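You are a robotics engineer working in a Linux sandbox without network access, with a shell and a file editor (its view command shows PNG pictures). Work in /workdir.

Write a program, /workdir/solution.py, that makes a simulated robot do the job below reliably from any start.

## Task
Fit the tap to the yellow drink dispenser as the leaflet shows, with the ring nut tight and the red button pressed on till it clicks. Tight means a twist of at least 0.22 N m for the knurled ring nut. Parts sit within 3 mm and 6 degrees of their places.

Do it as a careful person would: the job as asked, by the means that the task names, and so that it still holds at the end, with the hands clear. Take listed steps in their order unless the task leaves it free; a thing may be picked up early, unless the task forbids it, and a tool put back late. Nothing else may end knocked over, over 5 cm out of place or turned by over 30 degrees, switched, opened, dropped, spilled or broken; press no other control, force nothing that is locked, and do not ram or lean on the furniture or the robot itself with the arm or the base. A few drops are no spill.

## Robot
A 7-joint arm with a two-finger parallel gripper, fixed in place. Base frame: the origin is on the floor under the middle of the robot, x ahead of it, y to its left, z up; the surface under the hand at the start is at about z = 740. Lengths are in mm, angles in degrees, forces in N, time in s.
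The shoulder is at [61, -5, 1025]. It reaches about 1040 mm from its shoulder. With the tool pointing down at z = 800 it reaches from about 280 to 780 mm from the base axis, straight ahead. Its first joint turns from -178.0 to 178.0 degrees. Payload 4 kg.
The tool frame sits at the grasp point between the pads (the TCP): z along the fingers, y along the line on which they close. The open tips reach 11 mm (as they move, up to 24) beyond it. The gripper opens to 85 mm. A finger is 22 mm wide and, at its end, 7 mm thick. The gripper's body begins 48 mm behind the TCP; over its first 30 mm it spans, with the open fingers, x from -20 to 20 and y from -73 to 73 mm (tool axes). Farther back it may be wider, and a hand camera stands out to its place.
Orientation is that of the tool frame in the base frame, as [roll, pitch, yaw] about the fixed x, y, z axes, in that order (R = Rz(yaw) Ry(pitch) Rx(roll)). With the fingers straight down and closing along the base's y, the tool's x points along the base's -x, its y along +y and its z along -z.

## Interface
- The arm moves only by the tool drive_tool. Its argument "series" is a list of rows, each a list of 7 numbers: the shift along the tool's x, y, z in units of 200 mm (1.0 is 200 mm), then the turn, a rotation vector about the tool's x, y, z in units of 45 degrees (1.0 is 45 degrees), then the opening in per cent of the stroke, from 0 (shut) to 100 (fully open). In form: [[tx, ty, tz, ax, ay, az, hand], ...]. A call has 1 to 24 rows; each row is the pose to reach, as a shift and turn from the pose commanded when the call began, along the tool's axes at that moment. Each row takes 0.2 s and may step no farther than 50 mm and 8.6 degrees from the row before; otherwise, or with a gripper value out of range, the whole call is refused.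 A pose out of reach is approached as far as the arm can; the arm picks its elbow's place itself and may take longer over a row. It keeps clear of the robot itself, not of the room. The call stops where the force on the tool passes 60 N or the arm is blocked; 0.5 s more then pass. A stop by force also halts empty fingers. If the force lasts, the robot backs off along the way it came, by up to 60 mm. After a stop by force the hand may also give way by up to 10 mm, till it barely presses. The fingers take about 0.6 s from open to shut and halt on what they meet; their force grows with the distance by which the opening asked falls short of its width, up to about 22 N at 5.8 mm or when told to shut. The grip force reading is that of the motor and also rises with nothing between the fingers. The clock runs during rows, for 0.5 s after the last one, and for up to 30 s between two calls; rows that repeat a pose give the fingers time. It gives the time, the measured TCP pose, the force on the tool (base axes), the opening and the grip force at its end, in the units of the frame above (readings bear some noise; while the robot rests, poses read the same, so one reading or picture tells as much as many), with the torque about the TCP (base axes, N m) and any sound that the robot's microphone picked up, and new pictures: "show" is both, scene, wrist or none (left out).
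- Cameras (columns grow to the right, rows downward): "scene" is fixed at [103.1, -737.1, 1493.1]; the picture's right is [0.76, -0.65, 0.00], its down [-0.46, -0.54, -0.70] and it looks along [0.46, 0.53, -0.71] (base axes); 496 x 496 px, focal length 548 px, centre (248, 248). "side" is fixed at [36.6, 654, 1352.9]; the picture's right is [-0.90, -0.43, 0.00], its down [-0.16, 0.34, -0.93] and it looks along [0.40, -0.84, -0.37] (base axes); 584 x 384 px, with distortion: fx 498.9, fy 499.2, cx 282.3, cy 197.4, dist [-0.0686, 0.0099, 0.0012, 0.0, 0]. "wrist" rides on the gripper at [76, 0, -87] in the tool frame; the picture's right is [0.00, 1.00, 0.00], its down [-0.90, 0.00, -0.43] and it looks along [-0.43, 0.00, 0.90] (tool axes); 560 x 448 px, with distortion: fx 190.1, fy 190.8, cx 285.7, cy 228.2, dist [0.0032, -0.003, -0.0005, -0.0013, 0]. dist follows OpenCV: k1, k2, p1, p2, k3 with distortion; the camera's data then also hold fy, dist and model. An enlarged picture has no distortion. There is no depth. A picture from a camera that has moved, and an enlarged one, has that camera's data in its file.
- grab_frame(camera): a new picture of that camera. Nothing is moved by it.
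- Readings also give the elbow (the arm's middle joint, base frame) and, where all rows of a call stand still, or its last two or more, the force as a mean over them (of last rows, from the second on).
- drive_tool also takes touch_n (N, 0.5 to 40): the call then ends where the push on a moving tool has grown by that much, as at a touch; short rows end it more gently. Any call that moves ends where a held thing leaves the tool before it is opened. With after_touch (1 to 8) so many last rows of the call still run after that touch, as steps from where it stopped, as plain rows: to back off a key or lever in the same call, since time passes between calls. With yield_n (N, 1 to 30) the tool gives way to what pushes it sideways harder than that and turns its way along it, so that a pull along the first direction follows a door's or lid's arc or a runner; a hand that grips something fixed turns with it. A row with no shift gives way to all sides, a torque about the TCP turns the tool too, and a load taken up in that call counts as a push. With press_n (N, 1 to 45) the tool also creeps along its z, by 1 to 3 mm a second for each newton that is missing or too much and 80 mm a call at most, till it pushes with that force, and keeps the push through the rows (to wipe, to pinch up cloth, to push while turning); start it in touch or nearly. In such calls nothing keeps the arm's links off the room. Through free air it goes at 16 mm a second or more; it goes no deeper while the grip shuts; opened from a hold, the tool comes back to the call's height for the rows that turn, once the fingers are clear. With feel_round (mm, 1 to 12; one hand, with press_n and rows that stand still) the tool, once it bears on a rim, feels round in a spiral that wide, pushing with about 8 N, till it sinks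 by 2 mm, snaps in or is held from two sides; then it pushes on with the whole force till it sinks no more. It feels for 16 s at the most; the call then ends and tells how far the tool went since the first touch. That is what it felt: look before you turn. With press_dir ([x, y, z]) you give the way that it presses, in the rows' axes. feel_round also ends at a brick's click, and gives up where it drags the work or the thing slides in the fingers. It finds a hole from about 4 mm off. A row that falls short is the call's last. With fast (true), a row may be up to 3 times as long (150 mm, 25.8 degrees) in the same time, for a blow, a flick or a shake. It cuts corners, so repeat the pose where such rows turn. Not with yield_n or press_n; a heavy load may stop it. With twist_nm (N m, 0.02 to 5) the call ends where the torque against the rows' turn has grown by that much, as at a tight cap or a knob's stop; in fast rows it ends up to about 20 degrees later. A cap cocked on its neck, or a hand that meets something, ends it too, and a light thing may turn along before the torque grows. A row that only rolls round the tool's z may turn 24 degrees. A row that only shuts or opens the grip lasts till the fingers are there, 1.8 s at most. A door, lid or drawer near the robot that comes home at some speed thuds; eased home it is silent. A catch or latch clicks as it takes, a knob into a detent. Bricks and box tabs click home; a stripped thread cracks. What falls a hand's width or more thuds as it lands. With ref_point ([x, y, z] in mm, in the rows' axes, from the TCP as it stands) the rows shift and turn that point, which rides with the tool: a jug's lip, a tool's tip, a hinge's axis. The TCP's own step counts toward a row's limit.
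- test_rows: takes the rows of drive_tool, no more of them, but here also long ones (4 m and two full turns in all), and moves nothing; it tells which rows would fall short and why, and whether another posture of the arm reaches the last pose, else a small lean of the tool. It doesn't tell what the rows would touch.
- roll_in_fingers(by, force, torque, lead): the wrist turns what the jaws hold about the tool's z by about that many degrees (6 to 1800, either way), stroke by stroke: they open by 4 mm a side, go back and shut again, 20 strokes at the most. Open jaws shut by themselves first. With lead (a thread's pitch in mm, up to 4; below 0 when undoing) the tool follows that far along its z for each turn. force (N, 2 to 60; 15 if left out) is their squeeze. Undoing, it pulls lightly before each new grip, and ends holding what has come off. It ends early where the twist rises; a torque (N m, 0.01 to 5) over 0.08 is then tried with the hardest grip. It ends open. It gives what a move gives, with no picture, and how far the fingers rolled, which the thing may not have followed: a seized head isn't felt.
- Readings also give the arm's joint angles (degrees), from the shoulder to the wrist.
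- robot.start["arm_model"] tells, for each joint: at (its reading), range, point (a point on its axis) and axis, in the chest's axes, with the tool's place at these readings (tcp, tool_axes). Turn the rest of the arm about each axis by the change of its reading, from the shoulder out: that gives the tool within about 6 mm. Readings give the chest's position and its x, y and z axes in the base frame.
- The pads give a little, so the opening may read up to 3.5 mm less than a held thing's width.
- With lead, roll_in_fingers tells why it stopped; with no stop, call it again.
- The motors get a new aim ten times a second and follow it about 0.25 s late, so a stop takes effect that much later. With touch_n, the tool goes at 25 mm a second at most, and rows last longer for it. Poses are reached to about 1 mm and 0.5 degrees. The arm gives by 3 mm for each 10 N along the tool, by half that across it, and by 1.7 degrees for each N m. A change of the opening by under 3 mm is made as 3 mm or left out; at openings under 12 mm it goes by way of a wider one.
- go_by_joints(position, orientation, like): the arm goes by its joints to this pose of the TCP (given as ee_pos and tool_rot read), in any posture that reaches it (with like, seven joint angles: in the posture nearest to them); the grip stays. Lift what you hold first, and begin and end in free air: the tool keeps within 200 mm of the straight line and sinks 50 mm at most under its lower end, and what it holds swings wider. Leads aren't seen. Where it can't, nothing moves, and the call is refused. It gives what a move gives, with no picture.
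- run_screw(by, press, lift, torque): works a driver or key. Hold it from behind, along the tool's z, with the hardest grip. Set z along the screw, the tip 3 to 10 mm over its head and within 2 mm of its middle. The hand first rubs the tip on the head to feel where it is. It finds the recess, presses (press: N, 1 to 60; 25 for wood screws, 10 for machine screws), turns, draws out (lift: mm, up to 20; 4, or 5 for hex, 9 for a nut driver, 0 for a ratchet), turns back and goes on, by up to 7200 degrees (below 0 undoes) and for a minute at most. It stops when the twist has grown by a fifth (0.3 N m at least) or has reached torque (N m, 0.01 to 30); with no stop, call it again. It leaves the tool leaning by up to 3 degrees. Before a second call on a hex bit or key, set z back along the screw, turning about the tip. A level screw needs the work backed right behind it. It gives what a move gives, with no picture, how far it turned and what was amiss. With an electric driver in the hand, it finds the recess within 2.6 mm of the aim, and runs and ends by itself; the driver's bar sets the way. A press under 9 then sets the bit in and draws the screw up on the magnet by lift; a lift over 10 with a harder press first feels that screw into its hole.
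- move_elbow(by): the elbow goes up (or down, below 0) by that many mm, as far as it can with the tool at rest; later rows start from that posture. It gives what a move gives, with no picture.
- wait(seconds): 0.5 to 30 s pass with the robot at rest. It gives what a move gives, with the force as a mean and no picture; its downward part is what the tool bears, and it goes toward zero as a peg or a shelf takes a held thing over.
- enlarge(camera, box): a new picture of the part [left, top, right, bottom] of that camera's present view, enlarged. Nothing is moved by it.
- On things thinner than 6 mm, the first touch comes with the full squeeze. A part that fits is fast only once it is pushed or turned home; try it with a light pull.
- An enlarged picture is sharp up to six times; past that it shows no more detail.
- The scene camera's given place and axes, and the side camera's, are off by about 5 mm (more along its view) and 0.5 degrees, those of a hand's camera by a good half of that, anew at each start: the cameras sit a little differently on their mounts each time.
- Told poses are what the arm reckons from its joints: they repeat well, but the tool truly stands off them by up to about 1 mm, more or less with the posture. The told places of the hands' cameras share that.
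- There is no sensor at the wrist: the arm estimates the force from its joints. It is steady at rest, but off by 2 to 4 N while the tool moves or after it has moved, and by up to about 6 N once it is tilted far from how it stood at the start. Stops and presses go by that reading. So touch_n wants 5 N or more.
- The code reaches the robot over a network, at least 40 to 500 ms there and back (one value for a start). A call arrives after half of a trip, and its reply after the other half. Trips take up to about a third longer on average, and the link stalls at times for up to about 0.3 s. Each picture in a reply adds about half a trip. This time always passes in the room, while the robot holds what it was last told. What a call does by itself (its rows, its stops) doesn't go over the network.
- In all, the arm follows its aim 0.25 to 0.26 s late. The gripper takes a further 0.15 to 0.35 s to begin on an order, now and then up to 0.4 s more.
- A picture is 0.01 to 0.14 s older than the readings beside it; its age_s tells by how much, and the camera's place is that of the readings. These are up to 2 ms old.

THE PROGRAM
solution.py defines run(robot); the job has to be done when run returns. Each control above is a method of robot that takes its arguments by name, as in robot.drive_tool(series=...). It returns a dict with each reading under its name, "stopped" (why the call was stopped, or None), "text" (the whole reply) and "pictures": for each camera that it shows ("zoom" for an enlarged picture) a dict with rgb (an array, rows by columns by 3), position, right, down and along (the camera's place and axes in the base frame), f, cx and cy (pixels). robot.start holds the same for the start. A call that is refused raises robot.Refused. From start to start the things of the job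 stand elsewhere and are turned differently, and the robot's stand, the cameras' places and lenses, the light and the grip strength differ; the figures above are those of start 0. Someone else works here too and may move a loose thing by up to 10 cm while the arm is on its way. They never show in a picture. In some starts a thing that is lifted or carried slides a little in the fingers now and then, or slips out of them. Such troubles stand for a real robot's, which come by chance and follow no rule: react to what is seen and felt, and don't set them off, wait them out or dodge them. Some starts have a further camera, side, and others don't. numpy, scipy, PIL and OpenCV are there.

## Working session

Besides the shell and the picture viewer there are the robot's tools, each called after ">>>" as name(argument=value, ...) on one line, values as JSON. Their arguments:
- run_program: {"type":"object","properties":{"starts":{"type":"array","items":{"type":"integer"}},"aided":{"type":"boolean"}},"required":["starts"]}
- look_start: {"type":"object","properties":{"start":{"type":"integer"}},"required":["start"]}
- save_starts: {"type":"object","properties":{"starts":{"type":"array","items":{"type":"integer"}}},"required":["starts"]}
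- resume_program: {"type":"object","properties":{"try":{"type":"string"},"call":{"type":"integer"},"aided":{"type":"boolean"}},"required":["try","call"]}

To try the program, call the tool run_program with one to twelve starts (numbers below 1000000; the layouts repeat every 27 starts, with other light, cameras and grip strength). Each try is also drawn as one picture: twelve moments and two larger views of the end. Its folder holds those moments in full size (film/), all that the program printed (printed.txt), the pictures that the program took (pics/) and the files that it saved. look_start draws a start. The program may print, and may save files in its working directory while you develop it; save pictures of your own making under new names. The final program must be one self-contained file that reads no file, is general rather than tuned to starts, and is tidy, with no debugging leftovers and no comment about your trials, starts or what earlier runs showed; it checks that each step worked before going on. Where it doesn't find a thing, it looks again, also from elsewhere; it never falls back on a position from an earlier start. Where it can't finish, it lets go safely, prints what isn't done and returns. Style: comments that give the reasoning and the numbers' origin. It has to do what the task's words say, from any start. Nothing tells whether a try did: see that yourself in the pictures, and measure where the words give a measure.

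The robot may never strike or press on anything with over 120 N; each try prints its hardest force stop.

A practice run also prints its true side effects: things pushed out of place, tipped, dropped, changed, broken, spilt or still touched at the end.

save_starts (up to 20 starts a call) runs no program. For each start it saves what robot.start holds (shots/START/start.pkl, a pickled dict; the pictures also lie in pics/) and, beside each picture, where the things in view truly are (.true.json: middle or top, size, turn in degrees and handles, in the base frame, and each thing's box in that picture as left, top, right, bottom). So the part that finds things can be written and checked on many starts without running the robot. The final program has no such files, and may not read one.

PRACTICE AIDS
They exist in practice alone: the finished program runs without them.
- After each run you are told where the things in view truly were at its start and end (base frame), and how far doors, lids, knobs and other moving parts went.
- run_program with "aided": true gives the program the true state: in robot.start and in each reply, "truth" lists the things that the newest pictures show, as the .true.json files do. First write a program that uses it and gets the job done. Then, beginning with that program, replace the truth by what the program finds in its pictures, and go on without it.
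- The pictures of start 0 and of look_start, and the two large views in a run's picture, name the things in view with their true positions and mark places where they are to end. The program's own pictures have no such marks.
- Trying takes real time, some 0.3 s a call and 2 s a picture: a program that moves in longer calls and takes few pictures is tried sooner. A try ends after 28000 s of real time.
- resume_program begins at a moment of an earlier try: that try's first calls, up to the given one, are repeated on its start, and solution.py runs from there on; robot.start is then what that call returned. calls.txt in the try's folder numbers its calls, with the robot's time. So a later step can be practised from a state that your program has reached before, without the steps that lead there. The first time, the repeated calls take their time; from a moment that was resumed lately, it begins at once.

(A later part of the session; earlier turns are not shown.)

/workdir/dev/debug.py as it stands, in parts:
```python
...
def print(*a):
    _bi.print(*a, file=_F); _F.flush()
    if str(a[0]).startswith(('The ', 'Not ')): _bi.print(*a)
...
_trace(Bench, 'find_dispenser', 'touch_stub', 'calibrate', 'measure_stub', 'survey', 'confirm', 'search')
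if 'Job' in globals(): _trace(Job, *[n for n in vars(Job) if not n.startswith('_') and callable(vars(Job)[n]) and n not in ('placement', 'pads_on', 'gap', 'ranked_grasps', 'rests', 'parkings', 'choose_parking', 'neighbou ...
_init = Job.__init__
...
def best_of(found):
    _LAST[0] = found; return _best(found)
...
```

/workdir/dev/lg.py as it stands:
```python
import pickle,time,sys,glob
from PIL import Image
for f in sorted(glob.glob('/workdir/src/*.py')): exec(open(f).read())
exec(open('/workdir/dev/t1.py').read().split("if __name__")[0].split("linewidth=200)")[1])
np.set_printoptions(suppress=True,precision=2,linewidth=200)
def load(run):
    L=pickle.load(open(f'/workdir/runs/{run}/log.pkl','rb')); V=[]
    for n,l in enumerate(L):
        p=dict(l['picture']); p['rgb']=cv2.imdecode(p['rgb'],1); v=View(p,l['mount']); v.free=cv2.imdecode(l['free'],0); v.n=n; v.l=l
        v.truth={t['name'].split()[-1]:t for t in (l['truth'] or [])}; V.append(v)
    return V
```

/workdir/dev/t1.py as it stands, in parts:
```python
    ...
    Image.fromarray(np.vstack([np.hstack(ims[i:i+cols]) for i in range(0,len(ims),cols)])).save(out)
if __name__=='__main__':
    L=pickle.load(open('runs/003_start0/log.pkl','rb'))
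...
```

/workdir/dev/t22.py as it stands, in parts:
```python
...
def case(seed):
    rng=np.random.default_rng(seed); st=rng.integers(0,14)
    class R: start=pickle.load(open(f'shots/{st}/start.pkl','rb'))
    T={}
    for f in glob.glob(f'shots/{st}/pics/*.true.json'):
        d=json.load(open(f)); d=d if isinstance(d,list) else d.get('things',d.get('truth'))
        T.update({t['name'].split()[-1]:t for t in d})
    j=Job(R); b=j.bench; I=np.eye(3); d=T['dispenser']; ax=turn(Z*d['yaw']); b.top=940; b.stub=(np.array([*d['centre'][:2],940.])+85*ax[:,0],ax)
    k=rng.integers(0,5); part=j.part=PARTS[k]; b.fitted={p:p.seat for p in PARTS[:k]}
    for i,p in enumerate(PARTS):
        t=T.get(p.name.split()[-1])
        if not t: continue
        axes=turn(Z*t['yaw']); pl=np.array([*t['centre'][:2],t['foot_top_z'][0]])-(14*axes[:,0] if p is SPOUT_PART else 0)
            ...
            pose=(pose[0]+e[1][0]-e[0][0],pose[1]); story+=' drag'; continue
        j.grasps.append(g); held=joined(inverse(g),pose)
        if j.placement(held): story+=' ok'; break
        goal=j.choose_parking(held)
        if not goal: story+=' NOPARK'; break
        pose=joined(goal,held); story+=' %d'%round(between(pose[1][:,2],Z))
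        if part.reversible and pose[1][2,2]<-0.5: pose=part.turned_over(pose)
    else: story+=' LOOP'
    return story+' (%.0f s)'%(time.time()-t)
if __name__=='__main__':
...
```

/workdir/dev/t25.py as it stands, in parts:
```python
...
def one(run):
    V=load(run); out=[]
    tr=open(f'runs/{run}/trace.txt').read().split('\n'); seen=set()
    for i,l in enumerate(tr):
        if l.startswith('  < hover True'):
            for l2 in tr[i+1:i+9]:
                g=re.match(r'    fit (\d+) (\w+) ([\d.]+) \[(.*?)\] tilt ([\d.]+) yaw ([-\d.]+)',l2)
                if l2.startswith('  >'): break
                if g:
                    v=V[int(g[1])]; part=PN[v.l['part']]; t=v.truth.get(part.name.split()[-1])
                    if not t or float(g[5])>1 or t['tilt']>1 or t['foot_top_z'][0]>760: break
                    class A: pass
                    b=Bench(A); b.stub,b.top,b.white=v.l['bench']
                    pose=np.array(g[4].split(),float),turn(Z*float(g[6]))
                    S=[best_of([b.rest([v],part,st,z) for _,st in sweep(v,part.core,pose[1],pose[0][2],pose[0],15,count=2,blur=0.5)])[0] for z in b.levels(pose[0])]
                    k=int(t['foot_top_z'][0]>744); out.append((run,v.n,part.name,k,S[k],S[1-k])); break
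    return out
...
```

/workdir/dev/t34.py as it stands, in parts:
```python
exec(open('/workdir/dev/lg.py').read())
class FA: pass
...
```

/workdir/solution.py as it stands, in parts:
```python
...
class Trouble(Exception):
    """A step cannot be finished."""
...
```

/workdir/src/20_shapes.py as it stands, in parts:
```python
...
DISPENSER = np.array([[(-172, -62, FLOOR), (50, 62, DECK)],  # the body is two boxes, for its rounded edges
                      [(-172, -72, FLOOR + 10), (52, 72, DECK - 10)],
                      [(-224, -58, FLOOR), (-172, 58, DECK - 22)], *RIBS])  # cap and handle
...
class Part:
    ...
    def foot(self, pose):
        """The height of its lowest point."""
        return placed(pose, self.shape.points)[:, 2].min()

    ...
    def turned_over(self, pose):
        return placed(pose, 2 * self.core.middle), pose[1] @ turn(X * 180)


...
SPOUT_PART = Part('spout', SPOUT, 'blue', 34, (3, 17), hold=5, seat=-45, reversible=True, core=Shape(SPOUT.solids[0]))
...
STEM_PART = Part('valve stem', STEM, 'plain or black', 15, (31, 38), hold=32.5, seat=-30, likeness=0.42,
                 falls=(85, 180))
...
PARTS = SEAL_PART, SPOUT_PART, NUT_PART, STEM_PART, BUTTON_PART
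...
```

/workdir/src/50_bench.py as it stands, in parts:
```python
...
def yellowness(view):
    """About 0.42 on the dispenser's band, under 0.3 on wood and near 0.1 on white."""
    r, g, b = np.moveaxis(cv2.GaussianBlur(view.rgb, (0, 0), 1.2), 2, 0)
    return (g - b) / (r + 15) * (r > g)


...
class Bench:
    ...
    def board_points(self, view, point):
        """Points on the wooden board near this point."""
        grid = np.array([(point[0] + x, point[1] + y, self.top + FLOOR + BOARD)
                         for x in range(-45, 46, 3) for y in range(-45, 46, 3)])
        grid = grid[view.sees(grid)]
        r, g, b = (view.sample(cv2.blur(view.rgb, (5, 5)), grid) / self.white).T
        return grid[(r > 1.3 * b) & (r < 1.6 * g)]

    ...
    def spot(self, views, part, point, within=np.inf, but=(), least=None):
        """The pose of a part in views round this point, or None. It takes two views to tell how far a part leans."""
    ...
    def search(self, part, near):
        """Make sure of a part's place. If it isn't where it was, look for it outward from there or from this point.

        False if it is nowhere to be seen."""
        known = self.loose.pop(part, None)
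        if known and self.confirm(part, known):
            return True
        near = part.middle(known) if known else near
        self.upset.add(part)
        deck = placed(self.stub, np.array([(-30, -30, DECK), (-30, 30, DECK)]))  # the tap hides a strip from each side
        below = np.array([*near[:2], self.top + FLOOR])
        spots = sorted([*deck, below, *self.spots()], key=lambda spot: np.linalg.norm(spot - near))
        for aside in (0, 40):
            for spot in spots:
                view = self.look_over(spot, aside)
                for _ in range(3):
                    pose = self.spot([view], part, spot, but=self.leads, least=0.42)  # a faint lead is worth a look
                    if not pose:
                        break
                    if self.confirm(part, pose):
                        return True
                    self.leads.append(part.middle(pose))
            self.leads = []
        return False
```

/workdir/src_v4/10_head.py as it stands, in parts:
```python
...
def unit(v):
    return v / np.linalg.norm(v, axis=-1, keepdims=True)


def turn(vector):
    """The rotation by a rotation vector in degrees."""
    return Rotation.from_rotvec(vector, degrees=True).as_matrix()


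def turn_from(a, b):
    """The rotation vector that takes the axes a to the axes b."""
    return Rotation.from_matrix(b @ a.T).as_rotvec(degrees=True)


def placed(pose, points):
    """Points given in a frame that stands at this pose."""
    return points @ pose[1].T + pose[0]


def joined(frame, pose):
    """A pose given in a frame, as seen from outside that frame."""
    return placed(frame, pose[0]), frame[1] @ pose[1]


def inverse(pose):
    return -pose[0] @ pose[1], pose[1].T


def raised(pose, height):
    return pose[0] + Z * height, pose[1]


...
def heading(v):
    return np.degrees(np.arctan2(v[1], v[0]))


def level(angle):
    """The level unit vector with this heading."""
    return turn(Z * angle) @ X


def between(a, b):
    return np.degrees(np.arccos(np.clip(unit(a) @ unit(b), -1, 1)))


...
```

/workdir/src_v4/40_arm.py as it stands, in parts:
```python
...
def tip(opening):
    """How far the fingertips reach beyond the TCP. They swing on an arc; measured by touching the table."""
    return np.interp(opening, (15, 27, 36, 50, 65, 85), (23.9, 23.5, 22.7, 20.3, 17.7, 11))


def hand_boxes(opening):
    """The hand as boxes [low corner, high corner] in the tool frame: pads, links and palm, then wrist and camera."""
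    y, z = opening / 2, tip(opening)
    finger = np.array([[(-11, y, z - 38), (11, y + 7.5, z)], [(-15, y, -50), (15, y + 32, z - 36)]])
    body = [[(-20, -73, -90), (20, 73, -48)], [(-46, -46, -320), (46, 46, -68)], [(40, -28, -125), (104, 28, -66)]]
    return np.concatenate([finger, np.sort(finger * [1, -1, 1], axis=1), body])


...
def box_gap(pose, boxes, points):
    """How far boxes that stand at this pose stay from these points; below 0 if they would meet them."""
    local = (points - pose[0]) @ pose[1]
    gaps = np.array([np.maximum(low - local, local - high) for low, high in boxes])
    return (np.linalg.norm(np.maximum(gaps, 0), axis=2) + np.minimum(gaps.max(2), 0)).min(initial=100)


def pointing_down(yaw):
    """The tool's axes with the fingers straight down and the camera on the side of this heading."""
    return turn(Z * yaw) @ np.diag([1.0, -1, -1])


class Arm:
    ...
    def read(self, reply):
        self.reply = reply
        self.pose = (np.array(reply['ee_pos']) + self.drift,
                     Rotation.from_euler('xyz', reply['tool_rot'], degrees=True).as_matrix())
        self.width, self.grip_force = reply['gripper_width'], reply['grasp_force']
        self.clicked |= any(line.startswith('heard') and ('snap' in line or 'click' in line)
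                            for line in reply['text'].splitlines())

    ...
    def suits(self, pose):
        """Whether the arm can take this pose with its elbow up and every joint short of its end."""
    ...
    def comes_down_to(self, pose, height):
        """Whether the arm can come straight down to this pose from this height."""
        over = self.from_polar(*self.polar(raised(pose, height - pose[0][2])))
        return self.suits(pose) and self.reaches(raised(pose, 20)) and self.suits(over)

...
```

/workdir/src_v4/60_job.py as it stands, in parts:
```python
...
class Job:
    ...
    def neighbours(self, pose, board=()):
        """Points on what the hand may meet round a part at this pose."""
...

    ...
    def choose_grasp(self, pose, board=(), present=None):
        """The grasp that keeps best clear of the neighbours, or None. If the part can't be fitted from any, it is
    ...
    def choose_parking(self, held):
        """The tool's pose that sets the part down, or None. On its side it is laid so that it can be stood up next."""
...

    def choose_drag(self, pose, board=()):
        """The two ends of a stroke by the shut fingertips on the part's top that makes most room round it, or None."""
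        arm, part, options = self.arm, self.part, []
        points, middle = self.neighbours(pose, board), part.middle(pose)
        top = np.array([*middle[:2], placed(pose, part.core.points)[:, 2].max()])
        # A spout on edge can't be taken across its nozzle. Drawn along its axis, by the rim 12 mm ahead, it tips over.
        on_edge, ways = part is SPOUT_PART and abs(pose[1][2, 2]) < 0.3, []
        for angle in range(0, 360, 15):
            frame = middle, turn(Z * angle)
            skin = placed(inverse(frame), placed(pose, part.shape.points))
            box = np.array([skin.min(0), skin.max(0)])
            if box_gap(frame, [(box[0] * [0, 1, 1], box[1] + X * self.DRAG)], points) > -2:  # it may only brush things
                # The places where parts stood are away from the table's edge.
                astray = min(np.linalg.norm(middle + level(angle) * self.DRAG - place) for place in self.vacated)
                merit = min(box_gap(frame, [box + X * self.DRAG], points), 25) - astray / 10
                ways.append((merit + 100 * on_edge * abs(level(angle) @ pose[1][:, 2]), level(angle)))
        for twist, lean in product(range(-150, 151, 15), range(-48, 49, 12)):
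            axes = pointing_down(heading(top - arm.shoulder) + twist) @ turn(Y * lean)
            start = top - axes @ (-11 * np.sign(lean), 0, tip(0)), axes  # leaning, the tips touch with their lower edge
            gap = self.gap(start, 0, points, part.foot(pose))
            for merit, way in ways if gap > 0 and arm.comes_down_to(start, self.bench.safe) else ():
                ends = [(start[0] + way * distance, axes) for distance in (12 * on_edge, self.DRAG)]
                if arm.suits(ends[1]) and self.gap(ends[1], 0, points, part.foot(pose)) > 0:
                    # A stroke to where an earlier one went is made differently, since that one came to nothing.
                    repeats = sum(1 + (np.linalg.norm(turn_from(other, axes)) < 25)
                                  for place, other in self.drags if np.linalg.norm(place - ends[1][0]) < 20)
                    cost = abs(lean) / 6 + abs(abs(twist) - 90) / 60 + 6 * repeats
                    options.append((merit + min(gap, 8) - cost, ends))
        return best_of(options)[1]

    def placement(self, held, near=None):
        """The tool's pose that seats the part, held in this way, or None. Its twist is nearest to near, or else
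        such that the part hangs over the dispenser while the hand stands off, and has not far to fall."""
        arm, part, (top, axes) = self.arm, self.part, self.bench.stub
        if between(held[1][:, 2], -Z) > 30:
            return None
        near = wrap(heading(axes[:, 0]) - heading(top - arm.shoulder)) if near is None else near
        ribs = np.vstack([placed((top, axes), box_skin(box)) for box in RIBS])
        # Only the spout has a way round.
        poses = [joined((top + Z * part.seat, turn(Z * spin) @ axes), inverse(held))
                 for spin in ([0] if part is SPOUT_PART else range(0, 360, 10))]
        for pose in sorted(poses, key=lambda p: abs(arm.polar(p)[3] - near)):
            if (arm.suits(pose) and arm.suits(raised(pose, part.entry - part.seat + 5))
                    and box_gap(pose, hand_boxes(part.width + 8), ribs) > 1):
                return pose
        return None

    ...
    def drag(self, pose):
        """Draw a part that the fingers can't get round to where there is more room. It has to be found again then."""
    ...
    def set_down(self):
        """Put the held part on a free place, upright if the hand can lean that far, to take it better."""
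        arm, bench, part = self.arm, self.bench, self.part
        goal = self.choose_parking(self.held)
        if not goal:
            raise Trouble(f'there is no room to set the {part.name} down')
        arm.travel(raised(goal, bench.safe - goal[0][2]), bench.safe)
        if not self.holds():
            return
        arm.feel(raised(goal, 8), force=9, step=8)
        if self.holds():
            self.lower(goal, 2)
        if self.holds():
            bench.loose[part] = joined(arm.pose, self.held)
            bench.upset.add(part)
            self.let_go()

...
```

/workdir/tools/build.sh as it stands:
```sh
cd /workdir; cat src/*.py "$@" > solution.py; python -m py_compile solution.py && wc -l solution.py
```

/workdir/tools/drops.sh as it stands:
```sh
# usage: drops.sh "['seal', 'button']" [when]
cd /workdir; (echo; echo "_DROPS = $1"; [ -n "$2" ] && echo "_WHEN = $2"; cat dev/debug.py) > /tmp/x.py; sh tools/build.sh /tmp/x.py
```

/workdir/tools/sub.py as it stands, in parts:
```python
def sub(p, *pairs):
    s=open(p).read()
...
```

View /workdir/pics/hand.png

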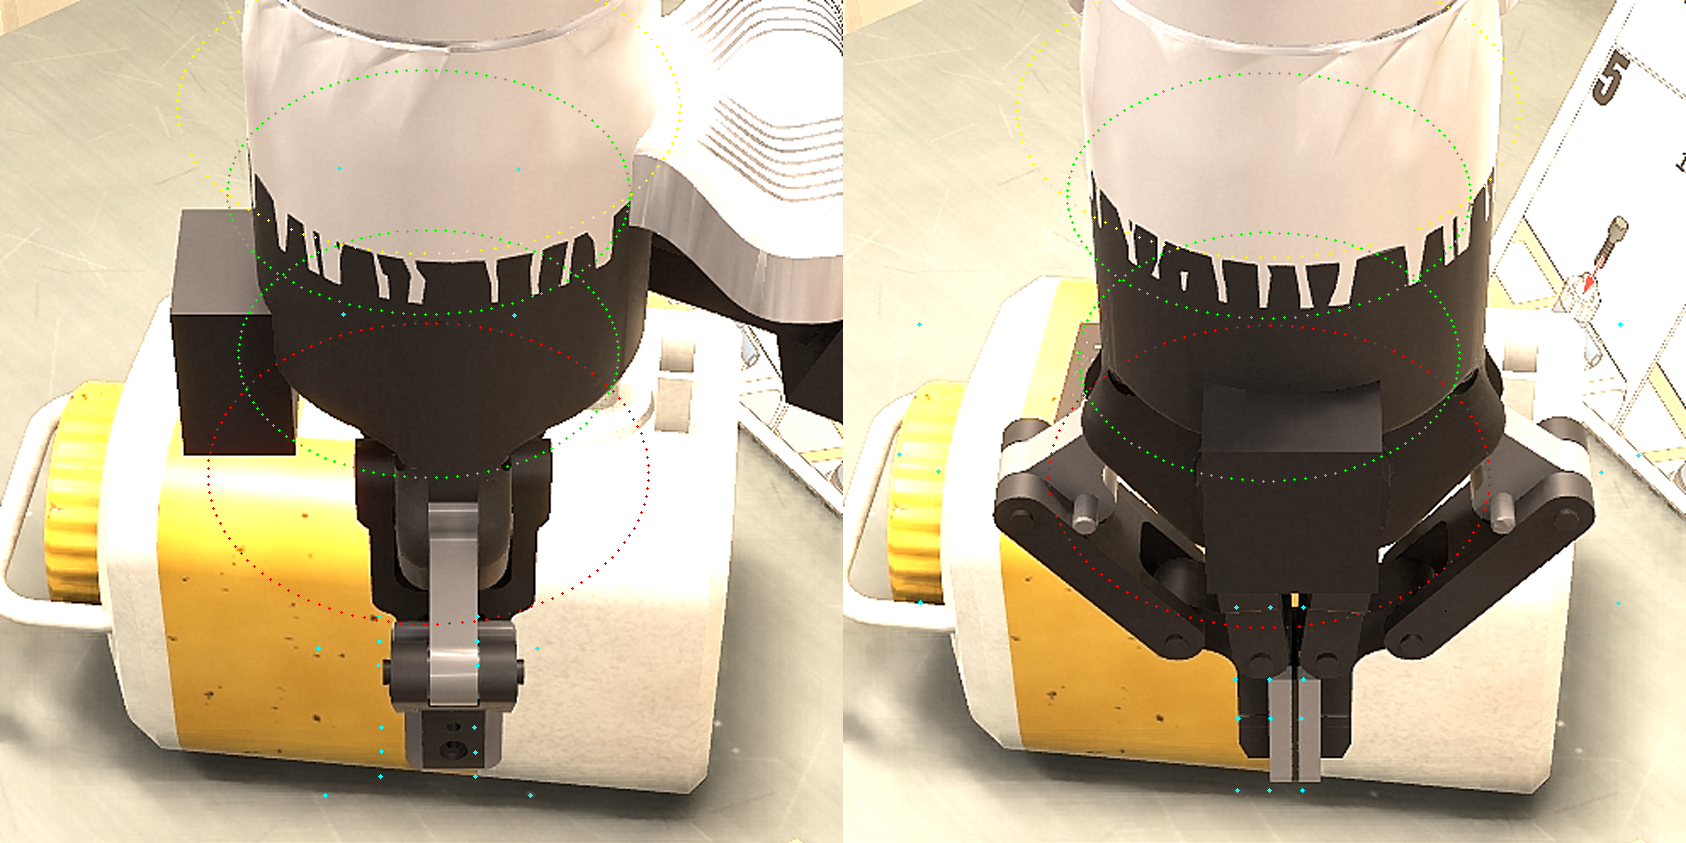

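```bash
cd /workdir && cat > dev/t38.py <<'EOF'
import sys,os
SRC=sys.argv[1]
exec(open('dev/lg.py').read().replace('/workdir/src/','/workdir/'+SRC+'/').replace("exec(open('/workdir/dev/t1.py')","#"))
import json
from multiprocessing import Pool
def case(seed):
    rng=np.random.default_rng(seed); st=rng.integers(0,14)
    class R: start=pickle.load(open(f'shots/{st}/start.pkl','rb'))
    T={}
    for f in glob.glob(f'shots/{st}/pics/*.true.json'):
        d=json.load(open(f)); d=d if isinstance(d,list) else d.get('things',d.get('truth'))
        T.update({t['name'].split()[-1]:t for t in d})
    j=Job(R); b=j.bench; I=np.eye(3); d=T['dispenser']; ax=turn(Z*d['yaw']); b.top=940; b.stub=(np.array([*d['centre'][:2],940.])+85*ax[:,0],ax)
    k=rng.integers(0,5); part=j.part=PARTS[k]; b.fitted={p:p.seat for p in PARTS[:k]}
    for i,p in enumerate(PARTS):
        t=T.get(p.name.split()[-1])
        if not t: continue
        axes=turn(Z*t['yaw']); pl=np.array([*t['centre'][:2],t['foot_top_z'][0]])-(14*axes[:,0] if p is SPOUT_PART else 0)
        if i>k: b.loose[p]=(pl,axes)
        else: j.vacated.append(pl)
    if not j.vacated: return None
    from scipy.spatial import cKDTree
    for _ in range(100):
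        side=rng.integers(3); d=rng.uniform(10,34)
        loc=np.array([*((52+d,rng.uniform(-70,70)) if side==0 else (rng.uniform(-70,50),(72+d)*(-1)**side)),0])
        at=placed(b.stub,loc); tilt=rng.choice([90,90,180,0] if not part.reversible else [90,0,0])
        axes=turn(Z*rng.uniform(0,360))@turn(Y*tilt)@turn(Z*(rng.choice([90,-90]) if part is SPOUT_PART else 0))
        pose=(at*[1,1,0]-axes@part.core.middle,axes); pose=raised(pose,740-part.foot(pose))
        P=placed(inverse(b.stub),placed(pose,part.shape.points))
        if box_gap((np.zeros(3),I),DISPENSER[:2],P)>0 and cKDTree(j.neighbours(pose)).query(placed(pose,part.shape.points))[0].min()>1: break
    story='%d L%d %s %s %s r%.0f:'%(seed,st,part.name,tilt,loc[:2].round(),np.hypot(*(at-j.arm.shoulder)[:2])); t=time.time()
    for n in range(8):
        g=j.choose_grasp(pose)
        if not g:
            e=j.choose_drag(pose)
            if not e: story+=' STUCK'; break
            j.drags.append(e[1])
            pose=(pose[0]+unit(e[1][0]-e[0][0])*j.DRAG,pose[1]); story+=' drag(%.0f)'%between(e[0][1][:,2],-Z); continue
        j.grasps.append(g); held=joined(inverse(g),pose)
        if j.placement(held): story+=' ok'; break
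        goal=j.choose_parking(held)
        if not goal: story+=' NOPARK'; break
        pose=joined(goal,held); story+=' %d'%round(between(pose[1][:,2],Z))
        if part.reversible and pose[1][2,2]<-0.5: pose=part.turned_over(pose)
    else: story+=' LOOP'
    return story+' (%.0f s)'%(time.time()-t)
if __name__=='__main__':
    with Pool(2) as P:
        for s in P.imap(case,range(int(sys.argv[2]),int(sys.argv[3]))): print(s,flush=True)
EOF
export OMP_NUM_THREADS=1 OPENBLAS_NUM_THREADS=1; time python dev/t38.py src_v4 0 80 > /tmp/old.txt; cat /tmp/old.txt; grep -c STUCK /tmp/old.txt
```

```text
0 L11 valve stem 90 [-68. -83.] r319: STUCK (2 s)
1 L6 ring nut 90 [-21. 102.] r581: drag(24) 90 0 ok (13 s)
2 L11 spout 90 [70.  2.] r471: drag(24) drag(12) drag(0) drag(12) drag(48) drag(36) drag(24) drag(0) LOOP (45 s)
3 L11 seal 90 [81. 12.] r486: 180 ok (4 s)
4 L10 button 180 [-60. 105.] r530: 90 0 ok (9 s)
5 L9 button 0 [ 74. -30.] r526: ok (2 s)
6 L6 ring nut 90 [-25. -91.] r392: STUCK (2 s)
7 L13 valve stem 0 [-43. 101.] r518: ok (3 s)
8 L10 spout 0 [70. 40.] r669: STUCK (3 s)
9 L5 button 90 [23. 96.] r693: drag(36) 90 0 ok (19 s)
10 L10 button 90 [ 82. -49.] r704: STUCK (2 s)
11 L1 seal 0 [-67.  96.] r454: ok (2 s)
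12 L8 spout 90 [ 78. -54.] r354: drag(48) drag(0) drag(0) drag(0) drag(0) drag(0) drag(0) drag(12) LOOP (34 s)
13 L12 button 0 [-39. 101.] r515: ok (3 s)
14 L2 button 90 [ 33. -99.] r485: 0 ok (7 s)
15 L13 valve stem 0 [-65.  90.] r511: ok (3 s)
16 L7 ring nut 90 [  32. -103.] r495: 90 0 ok (7 s)
17 L10 button 90 [ 75. -18.] r689: STUCK (2 s)
18 L12 spout 0 [ -1. -97.] r486: drag(24) ok (4 s)
19 L8 ring nut 180 [81.  5.] r383: 90 0 ok (11 s)
20 L12 spout 0 [81. 44.] r390: drag(36) ok (3 s)
21 L4 valve stem 180 [-59. -99.] r494: 90 0 ok (10 s)
22 L10 spout 90 [ 30. 102.] r620: drag(24) drag(0) drag(0) drag(0) drag(0) drag(0) drag(0) drag(0) LOOP (55 s)
23 L0 valve stem 180 [-56. -85.] r504: STUCK (6 s)
24 L5 spout 0 [-9. 96.] r665: drag(36) 0 ok (5 s)
25 L7 seal 90 [-26.  87.] r552: drag(48) 0 ok (5 s)
26 L12 ring nut 180 [-50. -97.] r533: 90 0 ok (10 s)
27 L0 valve stem 0 [ 62. -42.] r629: STUCK (8 s)
28 L9 button 0 [ 80. -65.] r518: ok (3 s)
29 L13 seal 0 [-38. -94.] r325: STUCK (6 s)
30 L1 spout 90 [-57.  90.] r443: drag(24) drag(0) drag(0) drag(0) drag(0) drag(0) drag(0) drag(0) LOOP (111 s)
31 L7 button 90 [-13. -98.] r456: drag(24) 0 ok (6 s)
32 L12 seal 0 [-31.  91.] r506: ok (3 s)
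33 L12 ring nut 180 [ -39. -104.] r525: 90 0 ok (13 s)
34 L0 seal 0 [83. 56.] r683: STUCK (9 s)
35 L1 spout 0 [ 44. 104.] r349: drag(24) ok (5 s)
36 L5 seal 0 [ -22. -103.] r574: ok (3 s)
37 L2 valve stem 180 [ 14. -84.] r482: STUCK (6 s)
38 L3 ring nut 90 [79. 19.] r573: drag(24) 90 0 ok (11 s)
39 L13 ring nut 180 [   9. -100.] r313: STUCK (4 s)
40 L7 valve stem 180 [ 85. -62.] r560: 90 0 ok (10 s)
41 L9 button 90 [74. 14.] r546: 90 0 ok (11 s)
42 L1 valve stem 90 [  14. -103.] r379: 0 ok (5 s)
43 L7 valve stem 90 [-38. 100.] r553: drag(24) 90 0 ok (10 s)
44 L9 seal 90 [46. 92.] r564: 0 ok (5 s)
45 L12 ring nut 180 [ 27. 100.] r450: 90 0 ok (13 s)
46 L7 button 90 [69. 17.] r583: STUCK (2 s)
47 L1 valve stem 0 [-58. -93.] r446: ok (2 s)
48 L1 spout 0 [70. 24.] r308: STUCK (2 s)
49 L0 spout 0 [ 5. 91.] r628: drag(24) drag(0) drag(0) drag(0) ok (20 s)
50 L10 valve stem 0 [47. 95.] r637: ok (3 s)
51 L5 button 90 [-43.  88.] r632: drag(48) drag(24) drag(36) drag(48) STUCK (13 s)
52 L13 valve stem 180 [ 74. -69.] r348: 90 0 ok (9 s)
53 L10 seal 0 [42. 90.] r633: ok (3 s)
54 L4 spout 0 [-55. -98.] r499: 0 ok (4 s)
55 L13 button 0 [-42.  87.] r505: ok (3 s)
56 L5 valve stem 90 [  17. -106.] r611: 0 ok (5 s)
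57 L0 valve stem 90 [-29. 102.] r605: drag(24) drag(24) drag(24) drag(0) 90 0 ok (16 s)
58 L7 spout 90 [-69. -95.] r408: drag(48) drag(24) drag(24) drag(0) drag(0) drag(0) drag(0) drag(0) LOOP (65 s)
59 L11 ring nut 0 [15. 92.] r512: ok (3 s)
60 L2 spout 90 [  49. -105.] r493: drag(24) drag(12) drag(0) drag(0) drag(0) drag(0) drag(0) drag(12) LOOP (77 s)
61 L5 spout 0 [15. 98.] r687: drag(36) ok (6 s)
62 L6 valve stem 180 [ -35. -101.] r385: drag(48) drag(48) 90 0 ok (24 s)
63 L6 ring nut 90 [-35. -91.] r395: STUCK (2 s)
64 L7 button 90 [  5. 106.] r587: drag(24) 0 ok (13 s)
65 L2 seal 0 [-43. -91.] r438: ok (2 s)
66 L13 button 0 [  -6. -101.] r314: STUCK (6 s)
67 L10 ring nut 90 [-34. -94.] r613: 0 ok (4 s)
68 L6 ring nut 0 [  5. -98.] r379: STUCK (7 s)
69 L0 ring nut 180 [ 18. 103.] r646: 90 0 ok (14 s)
70 L9 spout 90 [-50. -90.] r388: drag(24) drag(12) drag(0) drag(0) drag(0) drag(0) drag(0) drag(12) LOOP (68 s)
71 L13 spout 0 [   6. -100.] r313: drag(48) ok (3 s)
72 L13 button 90 [-56. -88.] r335: STUCK (2 s)
73 L11 ring nut 90 [ -50. -103.] r314: drag(36) 90 0 ok (11 s)
74 L2 button 180 [ 10. -98.] r469: 90 0 ok (15 s)
75 L9 spout 90 [78. 26.] r554: drag(24) drag(0) drag(0) drag(0) drag(0) drag(0) drag(0) drag(0) LOOP (73 s)
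76 L7 button 0 [ 17. -98.] r483: ok (3 s)
77 L0 valve stem 180 [-30. -88.] r529: 90 90 90 0 ok (18 s)
78 L10 ring nut 0 [74. 47.] r672: STUCK (11 s)
79 L1 button 90 [-66. 104.] r455: 90 0 ok (14 s)
19
real	8m43.763s
user	17m12.544s
sys	0m2.541s
```

```bash
cd /workdir && python - <<'EOF'
exec(open('tools/sub.py').read())
s=open('src/60_job.py').read()
a=s.index('    def choose_drag'); b=s.index('    def placement')
new='''    def ways_out(self, pose, points):
        """The six best (merit, direction) in which to draw a part, by the room that it has then."""
        part, middle, ways = self.part, self.part.middle(pose), []
        for angle in range(0, 360, 15):
            frame = middle, turn(Z * angle)
            skin = placed(inverse(frame), placed(pose, part.shape.points))
            box = np.array([skin.min(0), skin.max(0)])
            if box_gap(frame, [(box[0] * [0, 1, 1], box[1] + X * self.DRAG)], points) > -2:  # it may only brush things
                # The places where parts stood are away from the table's edge.
                astray = min(np.linalg.norm(middle + level(angle) * self.DRAG - place) for place in self.vacated)
                merit = min(box_gap(frame, [box + X * self.DRAG], points), 25) - astray / 10
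                # A spout on edge can't be taken across its nozzle. Drawn along its axis it tips over.
                ways.append((merit + 100 * (part is SPOUT_PART) * abs(level(angle) @ pose[1][:, 2]), level(angle)))
        return sorted(ways, key=lambda way: -way[0])[:6]

    def choose_drag(self, pose, board=()):
        """The two ends of a stroke by the shut fingertips on the part's top that makes most room round it, or None."""
        arm, part, options = self.arm, self.part, []
        points, flat = self.neighbours(pose, board), abs(pose[1][2, 2]) > 0.3
        top = np.array([*part.middle(pose)[:2], placed(pose, part.core.points)[:, 2].max()])
        # The stroke begins this far ahead of the middle: within a ring's hole, or at the rim of a spout on edge.
        aheads = (0,) if part is STEM_PART else (0, 8) if flat else (12 * (part is SPOUT_PART),)
        ways = self.ways_out(pose, points)
        leans = [0 * X] + [level(angle) * lean for angle in range(0, 360, 30) for lean in (13, 26, 39, 52)]
        for lean, twist in product(leans, range(-150, 151, 30)):
            axes = turn(lean) @ pointing_down(heading(top - arm.shoulder) + twist)
            # Leaning, the tips touch with their lowest edge or corner.
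            start = top - axes @ (*np.clip(-10 * axes[2, :2], -1, 1) * (11, 7.5), tip(0)), axes
            if self.gap(start, 0, points, part.foot(pose)) < -max(aheads) or not arm.comes_down_to(start, self.bench.safe):
                continue
            for (merit, way), ahead in product(ways, aheads):
                ends = [(start[0] + way * distance, axes) for distance in (ahead, ahead + self.DRAG)]
                # A stroke to where an earlier one went is made differently, since that one came to nothing.
                repeats = sum(1 + (np.linalg.norm(turn_from(other, axes)) < 25)
                              for place, other in self.drags if np.linalg.norm(place - ends[1][0]) < 20)
                merit -= np.linalg.norm(lean) / 6 + abs(abs(twist) - 90) / 60 + ahead / 8 + 6 * repeats
                if merit + 8 > best_of(options + [(-np.inf, None)])[0] and arm.suits(ends[1]):
                    gap = min(self.gap(end, 0, points, part.foot(pose)) for end in ends)
                    options += [(merit + min(gap, 8), ends)] * bool(gap > 0)
        return best_of(options)[1]

'''
open('src/60_job.py','w').write(s[:a]+new+s[b:])
sub('src/40_arm.py','''    """The hand as boxes [low corner, high corner] in the tool frame: pads, links and palm, then wrist and camera."""''',
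'''    """The hand as boxes [low corner, high corner] in the tool frame: pads, links and palm, then wrist, plug,
    camera and its housing. What isn't told was measured in pictures of the scene camera."""''',
'''    body = [[(-20, -73, -90), (20, 73, -48)], [(-46, -46, -320), (46, 46, -68)], [(40, -28, -125), (104, 28, -66)]]
''','''    body = [[(-20, -73, -90), (20, 73, -48)], [(-41, -41, -320), (41, 41, -68)], [(-59, -19, -117), (-41, 19, -70)],
            [(41, -28, -125), (104, 28, -66)], [(41, -45, -170), (104, 45, -125)]]
''')
EOF
sed -i 's/if not e: story+=. STUCK.; break/if not e: story+=" STUCK"; break\n            if part is SPOUT_PART and tilt==90: story+=" tips"; break/' dev/t38.py
export OMP_NUM_THREADS=1 OPENBLAS_NUM_THREADS=1; time python dev/t38.py src 0 80 > /tmp/new.txt; paste -d'\n' /tmp/old.txt /tmp/new.txt | grep -A1 -B1 "STUCK\|NOPARK" | grep -v "^--" | awk '!s[$0]++' | grep "STUCK\|NOPARK\|drag" | head -70; grep -c STUCK /tmp/new.txt
```

```text
0 L11 valve stem 90 [-68. -83.] r319: STUCK (2 s)
0 L11 valve stem 90 [-68. -83.] r319: STUCK (6 s)
1 L6 ring nut 90 [-21. 102.] r581: drag(24) 90 0 ok (13 s)
6 L6 ring nut 90 [-25. -91.] r392: STUCK (2 s)
6 L6 ring nut 90 [-25. -91.] r392: drag(52) 90 0 ok (15 s)
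8 L10 spout 0 [70. 40.] r669: STUCK (3 s)
8 L10 spout 0 [70. 40.] r669: STUCK (6 s)
9 L5 button 90 [23. 96.] r693: drag(36) 90 0 ok (19 s)
9 L5 button 90 [23. 96.] r693: drag(52) 90 0 ok (29 s)
10 L10 button 90 [ 82. -49.] r704: STUCK (2 s)
10 L10 button 90 [ 82. -49.] r704: STUCK (5 s)
17 L10 button 90 [ 75. -18.] r689: STUCK (2 s)
17 L10 button 90 [ 75. -18.] r689: STUCK (7 s)
18 L12 spout 0 [ -1. -97.] r486: drag(24) ok (4 s)
23 L0 valve stem 180 [-56. -85.] r504: STUCK (6 s)
23 L0 valve stem 180 [-56. -85.] r504: drag(52) 90 90 90 0 ok (38 s)
27 L0 valve stem 0 [ 62. -42.] r629: STUCK (8 s)
27 L0 valve stem 0 [ 62. -42.] r629: STUCK (16 s)
29 L13 seal 0 [-38. -94.] r325: STUCK (6 s)
29 L13 seal 0 [-38. -94.] r325: drag(39) ok (15 s)
34 L0 seal 0 [83. 56.] r683: STUCK (9 s)
34 L0 seal 0 [83. 56.] r683: STUCK (17 s)
35 L1 spout 0 [ 44. 104.] r349: drag(24) ok (5 s)
37 L2 valve stem 180 [ 14. -84.] r482: STUCK (6 s)
37 L2 valve stem 180 [ 14. -84.] r482: drag(52) 90 0 ok (29 s)
38 L3 ring nut 90 [79. 19.] r573: drag(26) 90 0 ok (23 s)
39 L13 ring nut 180 [   9. -100.] r313: STUCK (4 s)
39 L13 ring nut 180 [   9. -100.] r313: drag(39) 90 0 ok (21 s)
46 L7 button 90 [69. 17.] r583: STUCK (2 s)
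46 L7 button 90 [69. 17.] r583: drag(52) 90 0 ok (17 s)
48 L1 spout 0 [70. 24.] r308: STUCK (2 s)
48 L1 spout 0 [70. 24.] r308: drag(52) 0 ok (10 s)
51 L5 button 90 [-43.  88.] r632: drag(48) drag(24) drag(36) drag(48) STUCK (13 s)
51 L5 button 90 [-43.  88.] r632: drag(52) 90 0 ok (22 s)
62 L6 valve stem 180 [ -35. -101.] r385: drag(39) drag(39) 90 0 ok (38 s)
63 L6 ring nut 90 [-35. -91.] r395: STUCK (2 s)
63 L6 ring nut 90 [-35. -91.] r395: drag(52) drag(13) drag(13) 90 0 ok (29 s)
65 L2 seal 0 [-43. -91.] r438: drag(39) ok (16 s)
66 L13 button 0 [  -6. -101.] r314: STUCK (6 s)
66 L13 button 0 [  -6. -101.] r314: drag(52) 0 ok (30 s)
68 L6 ring nut 0 [  5. -98.] r379: STUCK (7 s)
68 L6 ring nut 0 [  5. -98.] r379: drag(39) ok (16 s)
71 L13 spout 0 [   6. -100.] r313: drag(39) ok (6 s)
72 L13 button 90 [-56. -88.] r335: STUCK (2 s)
72 L13 button 90 [-56. -88.] r335: drag(52) 90 0 ok (16 s)
78 L10 ring nut 0 [74. 47.] r672: STUCK (11 s)
78 L10 ring nut 0 [74. 47.] r672: STUCK (13 s)
7
real	9m5.878s
user	17m0.654s
sys	0m46.115s
```

```bash
cd /workdir && tail -30 runs/041_start147/trace.txt | cut -c1-220; cat runs/041_start147/printed.txt
```

```text
  < choose_grasp [ 223.8  -535.61  775.08] polar [-72.02   1.59   0.52] pitch 5
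  > take seal #528
      #529 drive 3 3490.8 [224.2, -536.3, 785.0] [-179.8, 1.6, -145.4] F [0.1, -1.2, -0.8] Tz 0.15 w 48.3 0.0 j7 -30.7
      #530 drive 2 3491.8 [224.4, -536.3, 785.3] [-179.8, 1.6, -145.4] F [0.2, -1.3, -0.8] Tz 0.15 w 48.3 0.1 j7 -30.7
      #531 drive 2 3492.8 [225.1, -535.4, 784.2] [179.8, 1.9, -144.9] F [1.1, -0.5, 0.5] Tz 0.13 w 48.3 0.0 j7 -30.5
      #532 drive 2 3493.7 [225.1, -535.5, 784.4] [179.8, 1.9, -144.9] F [1.3, -0.4, 0.8] Tz 0.13 w 48.3 0.0 j7 -30.5
      #533 drive 5 3495.3 [224.1, -535.5, 774.9] [-179.9, 1.6, -144.8] F [1.7, -2.5, 1.0] Tz 0.14 w 48.3 0.1 j7 -29.8
      #534 drive 2 3496.7 [224.2, -535.5, 775.1] [-179.9, 1.6, -144.8] F [1.8, -2.3, 1.1] Tz 0.13 w 33.2 20.6 j7 -29.8
      #535 drive 4 3498.1 [224.0, -536.3, 792.9] [-179.9, 1.6, -144.8] F [0.3, -2.8, -2.3] Tz -0.08 w 33.2 19.6 j7 -30.6
      #536 drive 2 3499.1 [224.5, -536.1, 828.2] [-179.8, 1.6, -144.8] F [0.9, 0.2, 0.4] Tz -0.06 w 33.2 20.1 j7 -31.9
  > inspect seal #536
    fit 211 seal 0.42 [ 218.82 -539.9   812.92] tilt 3.6 yaw -145.0
    fit 211 seal 0.35 [ 220.17 -538.72  818.54] tilt 5.4 yaw -145.0
    fit 211 seal 0.42 [ 218.84 -539.88  812.9 ] tilt 3.6 yaw -145.0
    fit 211 seal 0.42 [ 218.82 -539.9   812.92] tilt 3.6 yaw -145.0
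    fit 211 seal 0.42 [ 224.93 -535.3   806.59] tilt 11.3 yaw -145.1
    fit 211 seal 0.26 [ 230.63 -531.56  800.59] tilt 28.9 yaw -145.0
    fit 211 seal 0.24 [ 229.79 -531.54  793.44] tilt 18.8 yaw -145.1
    fit 211 seal 0.24 [ 231.42 -531.84  801.66] tilt 38.5 yaw -144.9
  < inspect False
  < take False
  < pick False
      #538 drive 2 3502.0 [224.5, -536.0, 827.7] [-179.9, 1.6, -144.8] F [0.8, 0.4, 0.3] Tz -0.06 w 33.2 20.0 j7 -31.9
  > set_down seal #538
Not finished: there is no room to set the seal down. Still to be fitted: seal, spout, ring nut, valve stem, button.
  > withdraw seal #538
      #539 drive 2 3503.1 [224.5, -536.0, 827.7] [-179.9, 1.6, -144.8] F [0.9, 0.4, 0.3] Tz -0.05 w 32.8 20.1 j7 -31.9
  > set_down seal #539
      #540 drive 7 3505.2 [225.4, -534.6, 1069.1] [-179.9, 1.6, -144.9] F [1.1, -3.0, 1.1] Tz -0.06 w 32.8 19.6 j7 -45.3
The hand could not be cleared: there is no room to set the seal down.
Not finished: there is no room to set the seal down. Still to be fitted: seal, spout, ring nut, valve stem, button.
The hand could not be cleared: there is no room to set the seal down.
pick WALL([87, -9, -196] t180) place! on_stub! pick! pick! pick! pick! pick! pick! pick! pick! pick! pick! pick! pick! pick! pick! set_down pick!
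END real 5935 s, 540 calls, 212 looks
```

```bash
cd /workdir && python - <<'EOF'
exec(open('tools/sub.py').read())
sub('src/60_job.py','''        goal = self.choose_parking(self.held)
        if not goal:
            raise Trouble(f'there is no room to set the {part.name} down')
''','''        goal = self.choose_parking(self.held) or self.grasps[-1]  # if no place is free, back where it was taken
''','''            if self.gap(start, 0, points, part.foot(pose)) < -max(aheads) or not arm.comes_down_to(start, self.bench.safe):
                continue
''','''            if self.gap(start, 0, points, floor) < -max(aheads) or not arm.comes_down_to(start, self.bench.safe):
                continue
''','''min(self.gap(end, 0, points, part.foot(pose)) for end in ends)''','''min(self.gap(end, 0, points, floor) for end in ends)''',
'''        points, flat = self.neighbours(pose, board), abs(pose[1][2, 2]) > 0.3
''','''        points, floor, flat = self.neighbours(pose, board), part.foot(pose), abs(pose[1][2, 2]) > 0.3
''')
sub('src/50_bench.py','''        """Points on the wooden board near this point."""''','''        """Points on the wooden board near this point. The wooden floor beyond the table's edge counts too."""''',
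'''for x in range(-45, 46, 3) for y in range(-45, 46, 3)])''','''for x in range(-66, 67, 3) for y in range(-66, 67, 3)])''',
'''                    pose = self.spot([view], part, spot, but=self.leads, least=0.42)  # a faint lead is worth a look
''','''                    pose = self.spot([view], part, spot, but=self.leads, least=0.42)  # even a faint lead is tried
''')
sub('dev/debug.py',"'placement', 'pads_on',","'placement', 'ways_out', 'pads_on',")
EOF
sh tools/build.sh; awk 'length>120' solution.py; cat dev/dragtest.py; export OMP_NUM_THREADS=1 OPENBLAS_NUM_THREADS=1; time python dev/t22.py 0 40
```

```text
1564 solution.py

_cg = Job.choose_grasp; _once = set()
def _cg2(self, pose, *a, **k):
    if self.part not in _once and self.part is not STEM_PART:
        _once.add(self.part); return None
    return _cg(self, pose, *a, **k)
Job.choose_grasp = _cg2
0 L11 valve stem 90 [184.  -6.]: 0 ok (4 s)
1 L6 ring nut 180 [45. 53.]: 90 90 0 ok (19 s)
2 L11 spout 0 [222. -46.]: ok (1 s)
3 L11 seal 90 [149. -46.]: 0 ok (5 s)
4 L10 button 90 [ -94. -176.]: 0 ok (11 s)
5 L9 button 90 [127. -87.]: 90 0 ok (12 s)
6 L6 ring nut 180 [224.  58.]: 90 90 0 ok (20 s)
7 L13 valve stem 180 [80. 50.]: 90 0 ok (14 s)
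8 L10 spout 90 [-27. -52.]: drag drag drag drag drag drag drag drag LOOP (9 s)
9 L5 button 180 [  47. -161.]: 90 0 ok (28 s)
10 L10 button 90 [ -71. -145.]: 90 0 ok (12 s)
11 L1 seal 90 [-44.  87.]: drag 0 ok (16 s)
12 L8 spout 90 [ -6. 168.]: drag drag drag drag drag drag drag drag LOOP (35 s)
13 L12 button 180 [-46.  -9.]: 90 0 ok (32 s)
14 L2 button 90 [226. -85.]: 90 0 ok (18 s)
15 L13 valve stem 180 [121.  47.]: 90 0 ok (11 s)
16 L7 ring nut 90 [ 183. -207.]: 90 0 ok (11 s)
17 L10 button 90 [ -22. -187.]: 0 ok (12 s)
18 L12 spout 90 [-70. 212.]: drag drag drag drag drag drag drag drag LOOP (36 s)
19 L8 ring nut 90 [-28.  40.]: 90 0 ok (19 s)
20 L12 spout 0 [-103.  300.]: ok (1 s)
21 L4 valve stem 90 [ -35. -172.]: 0 ok (5 s)
22 L10 spout 90 [-110. -178.]: 180 ok (6 s)
23 L0 valve stem 90 [ 113. -183.]: 90 0 ok (9 s)
24 L5 spout 0 [  45. -155.]: ok (1 s)
25 L7 seal 90 [-80.  23.]: 0 ok (4 s)
26 L12 ring nut 90 [-122.  184.]: 0 ok (8 s)
27 L0 valve stem 90 [ 148. -227.]: 90 90 90 0 ok (16 s)
28 L9 button 180 [ 28. -40.]: 90 0 ok (15 s)
29 L13 seal 0 [94.  7.]: ok (2 s)
30 L1 spout 90 [-78. 158.]: 180 ok (2 s)
31 L7 button 180 [170. -56.]: 90 0 ok (23 s)
32 L12 seal 0 [-15. 151.]: ok (3 s)
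33 L12 ring nut 90 [-96. 123.]: 90 0 ok (9 s)
34 L0 seal 0 [  5. -94.]: ok (3 s)
35 L1 spout 0 [-85. 126.]: drag ok (8 s)
36 L5 seal 90 [  18. -141.]: 0 ok (5 s)
37 L2 valve stem 180 [ 63. -70.]: 90 0 ok (14 s)
38 L3 ring nut 90 [232.  52.]: 90 0 ok (7 s)
39 L13 ring nut 180 [260.  83.]: 90 0 ok (10 s)
real	4m2.609s
user	7m49.056s
sys	0m4.906s
```

```bash
cd /workdir && sh tools/build.sh dev/walltest.py dev/debug.py
```

```text
1703 solution.py
```

>>> run_program(starts=[139,141,146,148], aided=true)

```text
start 139: the program ran to its end; ended at 3947 s after 1097 calls; force stops 0; side effects: none; picture: runs/043_start139/film.png
truly, at the start (base frame, mm): drink dispenser middle [319.0, -415.0, 840.0], turned -76.0 degrees; tap seal middle [140.0, -538.0, 752.0], turned -136.0 degrees; tap spout middle [165.0, -597.0, 758.0], turned -136.0 degrees; valve stem middle [76.0, -689.0, 760.0], turned 27.0 degrees; knurled ring nut middle [82.0, -767.0, 747.0], turned -33.0 degrees; tap button middle [224.0, -626.0, 759.0], turned -136.0 degrees; tap parts board middle [155.0, -609.0, 752.0], turned -136.0 degrees
truly, at the end (base frame, mm): drink dispenser middle [330.0, -414.0, 840.0], turned -82.0 degrees; tap seal middle [342.0, -498.0, 891.0], turned 111.0 degrees; tap spout middle [345.0, -512.0, 905.0], turned -81.0 degrees; valve stem middle [471.0, -460.0, 746.0], turned 62.0 degrees; knurled ring nut middle [342.0, -499.0, 922.0], turned 176.0 degrees; tap button middle [225.0, -624.0, 759.0], turned -139.0 degrees
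Not finished: the valve stem is not to be seen. Still to be fitted: valve stem, button.
pick WALL([-31, 85, -195] t180) place! on_stub! pick place! set_down pick place! set_down ok pick WALL([4, -119, -189] t0) place! on_stub! ok pick WALL([-24, -85, -192] t0) place! on_stub! pick! pick place! set_down ok pick WALL([-23, 106, -192] t85) place! on_stub! drag! pick! drag! pick! drag! pick! drag! pick! drag! pick! pick! pick! on_stub!
END real 3392 s, 1089 calls, 352 looks

start 141: the program ran to its end; ended at 660 s after 184 calls; force stops 0; side effects: none; picture: runs/043_start141/film.png
truly, at the start (base frame, mm): drink dispenser middle [526.0, -170.0, 840.0], turned -128.0 degrees; tap seal middle [394.0, -383.0, 752.0], turned -88.0 degrees; tap spout middle [455.0, -403.0, 758.0], turned -88.0 degrees; valve stem middle [419.0, -547.0, 760.0], turned -129.0 degrees; knurled ring nut middle [489.0, -552.0, 747.0], turned 100.0 degrees; tap button middle [514.0, -414.0, 759.0], turned 77.0 degrees
truly, at the end (base frame, mm): drink dispenser middle [526.0, -170.0, 840.0], turned -128.0 degrees; tap seal middle [474.0, -237.0, 891.0], turned -58.0 degrees; tap spout middle [566.0, -276.0, 750.0], turned -115.0 degrees; valve stem middle [419.0, -547.0, 760.0], turned -129.0 degrees; knurled ring nut middle [489.0, -552.0, 747.0], turned 100.0 degrees; tap button middle [514.0, -414.0, 759.0], turned 77.0 degrees; dispenser leaflet middle [818.0, -219.0, 873.0], turned -86.0 degrees; tap parts board middle [458.0, -418.0, 752.0], turned -88.0 degrees
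Not finished: the hand cannot get at the spout. Still to be fitted: spout, ring nut, valve stem, button.
pick WALL([161, 31, -187] t0) place! ok pick WALL([-24, 102, -189] t0) place! on_stub! drag! pick! drag! pick!
END real 863 s, 180 calls, 59 looks

start 146: the program ran to its end; ended at 7886 s after 2183 calls; force stops 0; side effects: none; picture: runs/043_start146/film.png
truly, at the start (base frame, mm): drink dispenser middle [432.0, -95.0, 840.0], turned -80.0 degrees; tap seal middle [400.0, -352.0, 752.0], turned -92.0 degrees; tap spout middle [460.0, -376.0, 758.0], turned -92.0 degrees; valve stem middle [448.0, -434.0, 768.0], turned 157.0 degrees; knurled ring nut middle [440.0, -512.0, 747.0], turned -114.0 degrees; tap button middle [513.0, -368.0, 759.0], turned -139.0 degrees
truly, at the end (base frame, mm): drink dispenser middle [435.0, -95.0, 840.0], turned -82.0 degrees; tap seal middle [447.0, -180.0, 891.0], turned 172.0 degrees; tap spout middle [448.0, -193.0, 905.0], turned -83.0 degrees; valve stem middle [315.0, -221.0, 746.0], turned -163.0 degrees; knurled ring nut middle [447.0, -179.0, 922.0], turned 175.0 degrees; tap button middle [513.0, -368.0, 759.0], turned -139.0 degrees; tap parts board middle [461.0, -392.0, 752.0], turned -92.0 degrees
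Not finished: the valve stem will not go on. Still to be fitted: valve stem, button.
pick WALL([92, 49, -196] t180) place! on_stub! ok pick WALL([-76, -129, -190] t0) place! on_stub! ok pick WALL([-6, 106, -193] t0) place! on_stub! ok pick WALL([100, -52, -193] t85) place! on_stub! pick place! set_down pick place! set_down drag! pick! drag! pick! drag! pick! drag! pick! drag! pick! drag! pick! drag! pick! drag! pick! drag! pick! drag! pick! drag! pick! drag! pick! drag! pick! drag! pick! pick! on_stub! drag! pick! drag! pick! drag! pick! drag! pick! drag! pick! drag! pick!
END real 6507 s, 2175 calls, 812 looks

start 148: the program ran to its end; ended at 2728 s after 831 calls; force stops 0; side effects: none; picture: runs/043_start148/film.png
truly, at the start (base frame, mm): drink dispenser middle [328.0, -333.0, 840.0], turned -156.0 degrees; tap seal middle [95.0, -444.0, 752.0], turned -136.0 degrees; tap spout middle [121.0, -502.0, 758.0], turned -136.0 degrees; valve stem middle [62.0, -665.0, 760.0], turned -135.0 degrees; knurled ring nut middle [18.0, -625.0, 747.0], turned 124.0 degrees; tap button middle [180.0, -532.0, 759.0], turned -136.0 degrees; tap parts board middle [111.0, -515.0, 752.0], turned -136.0 degrees
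truly, at the end (base frame, mm): drink dispenser middle [329.0, -336.0, 840.0], turned -158.0 degrees; tap seal middle [249.0, -368.0, 891.0], turned -38.0 degrees; tap spout middle [237.0, -373.0, 905.0], turned -158.0 degrees; valve stem middle [194.0, -254.0, 746.0], turned 16.0 degrees; knurled ring nut middle [250.0, -368.0, 922.0], turned -140.0 degrees; tap button middle [180.0, -532.0, 759.0], turned -136.0 degrees
Not finished: the valve stem is not to be seen. Still to be fitted: valve stem, button.
pick WALL([-60, 102, -196] t0) place! on_stub! pick place! on_stub! ok pick WALL([-84, 111, -190] t0) place! on_stub! ok pick WALL([46, -91, -193] t0) place! on_stub! drag! pick! ok pick WALL([-38, -102, -193] t85) place! on_stub! drag! pick! pick! on_stub! drag! pick! drag! pick!
END real 2520 s, 823 calls, 260 looks
```

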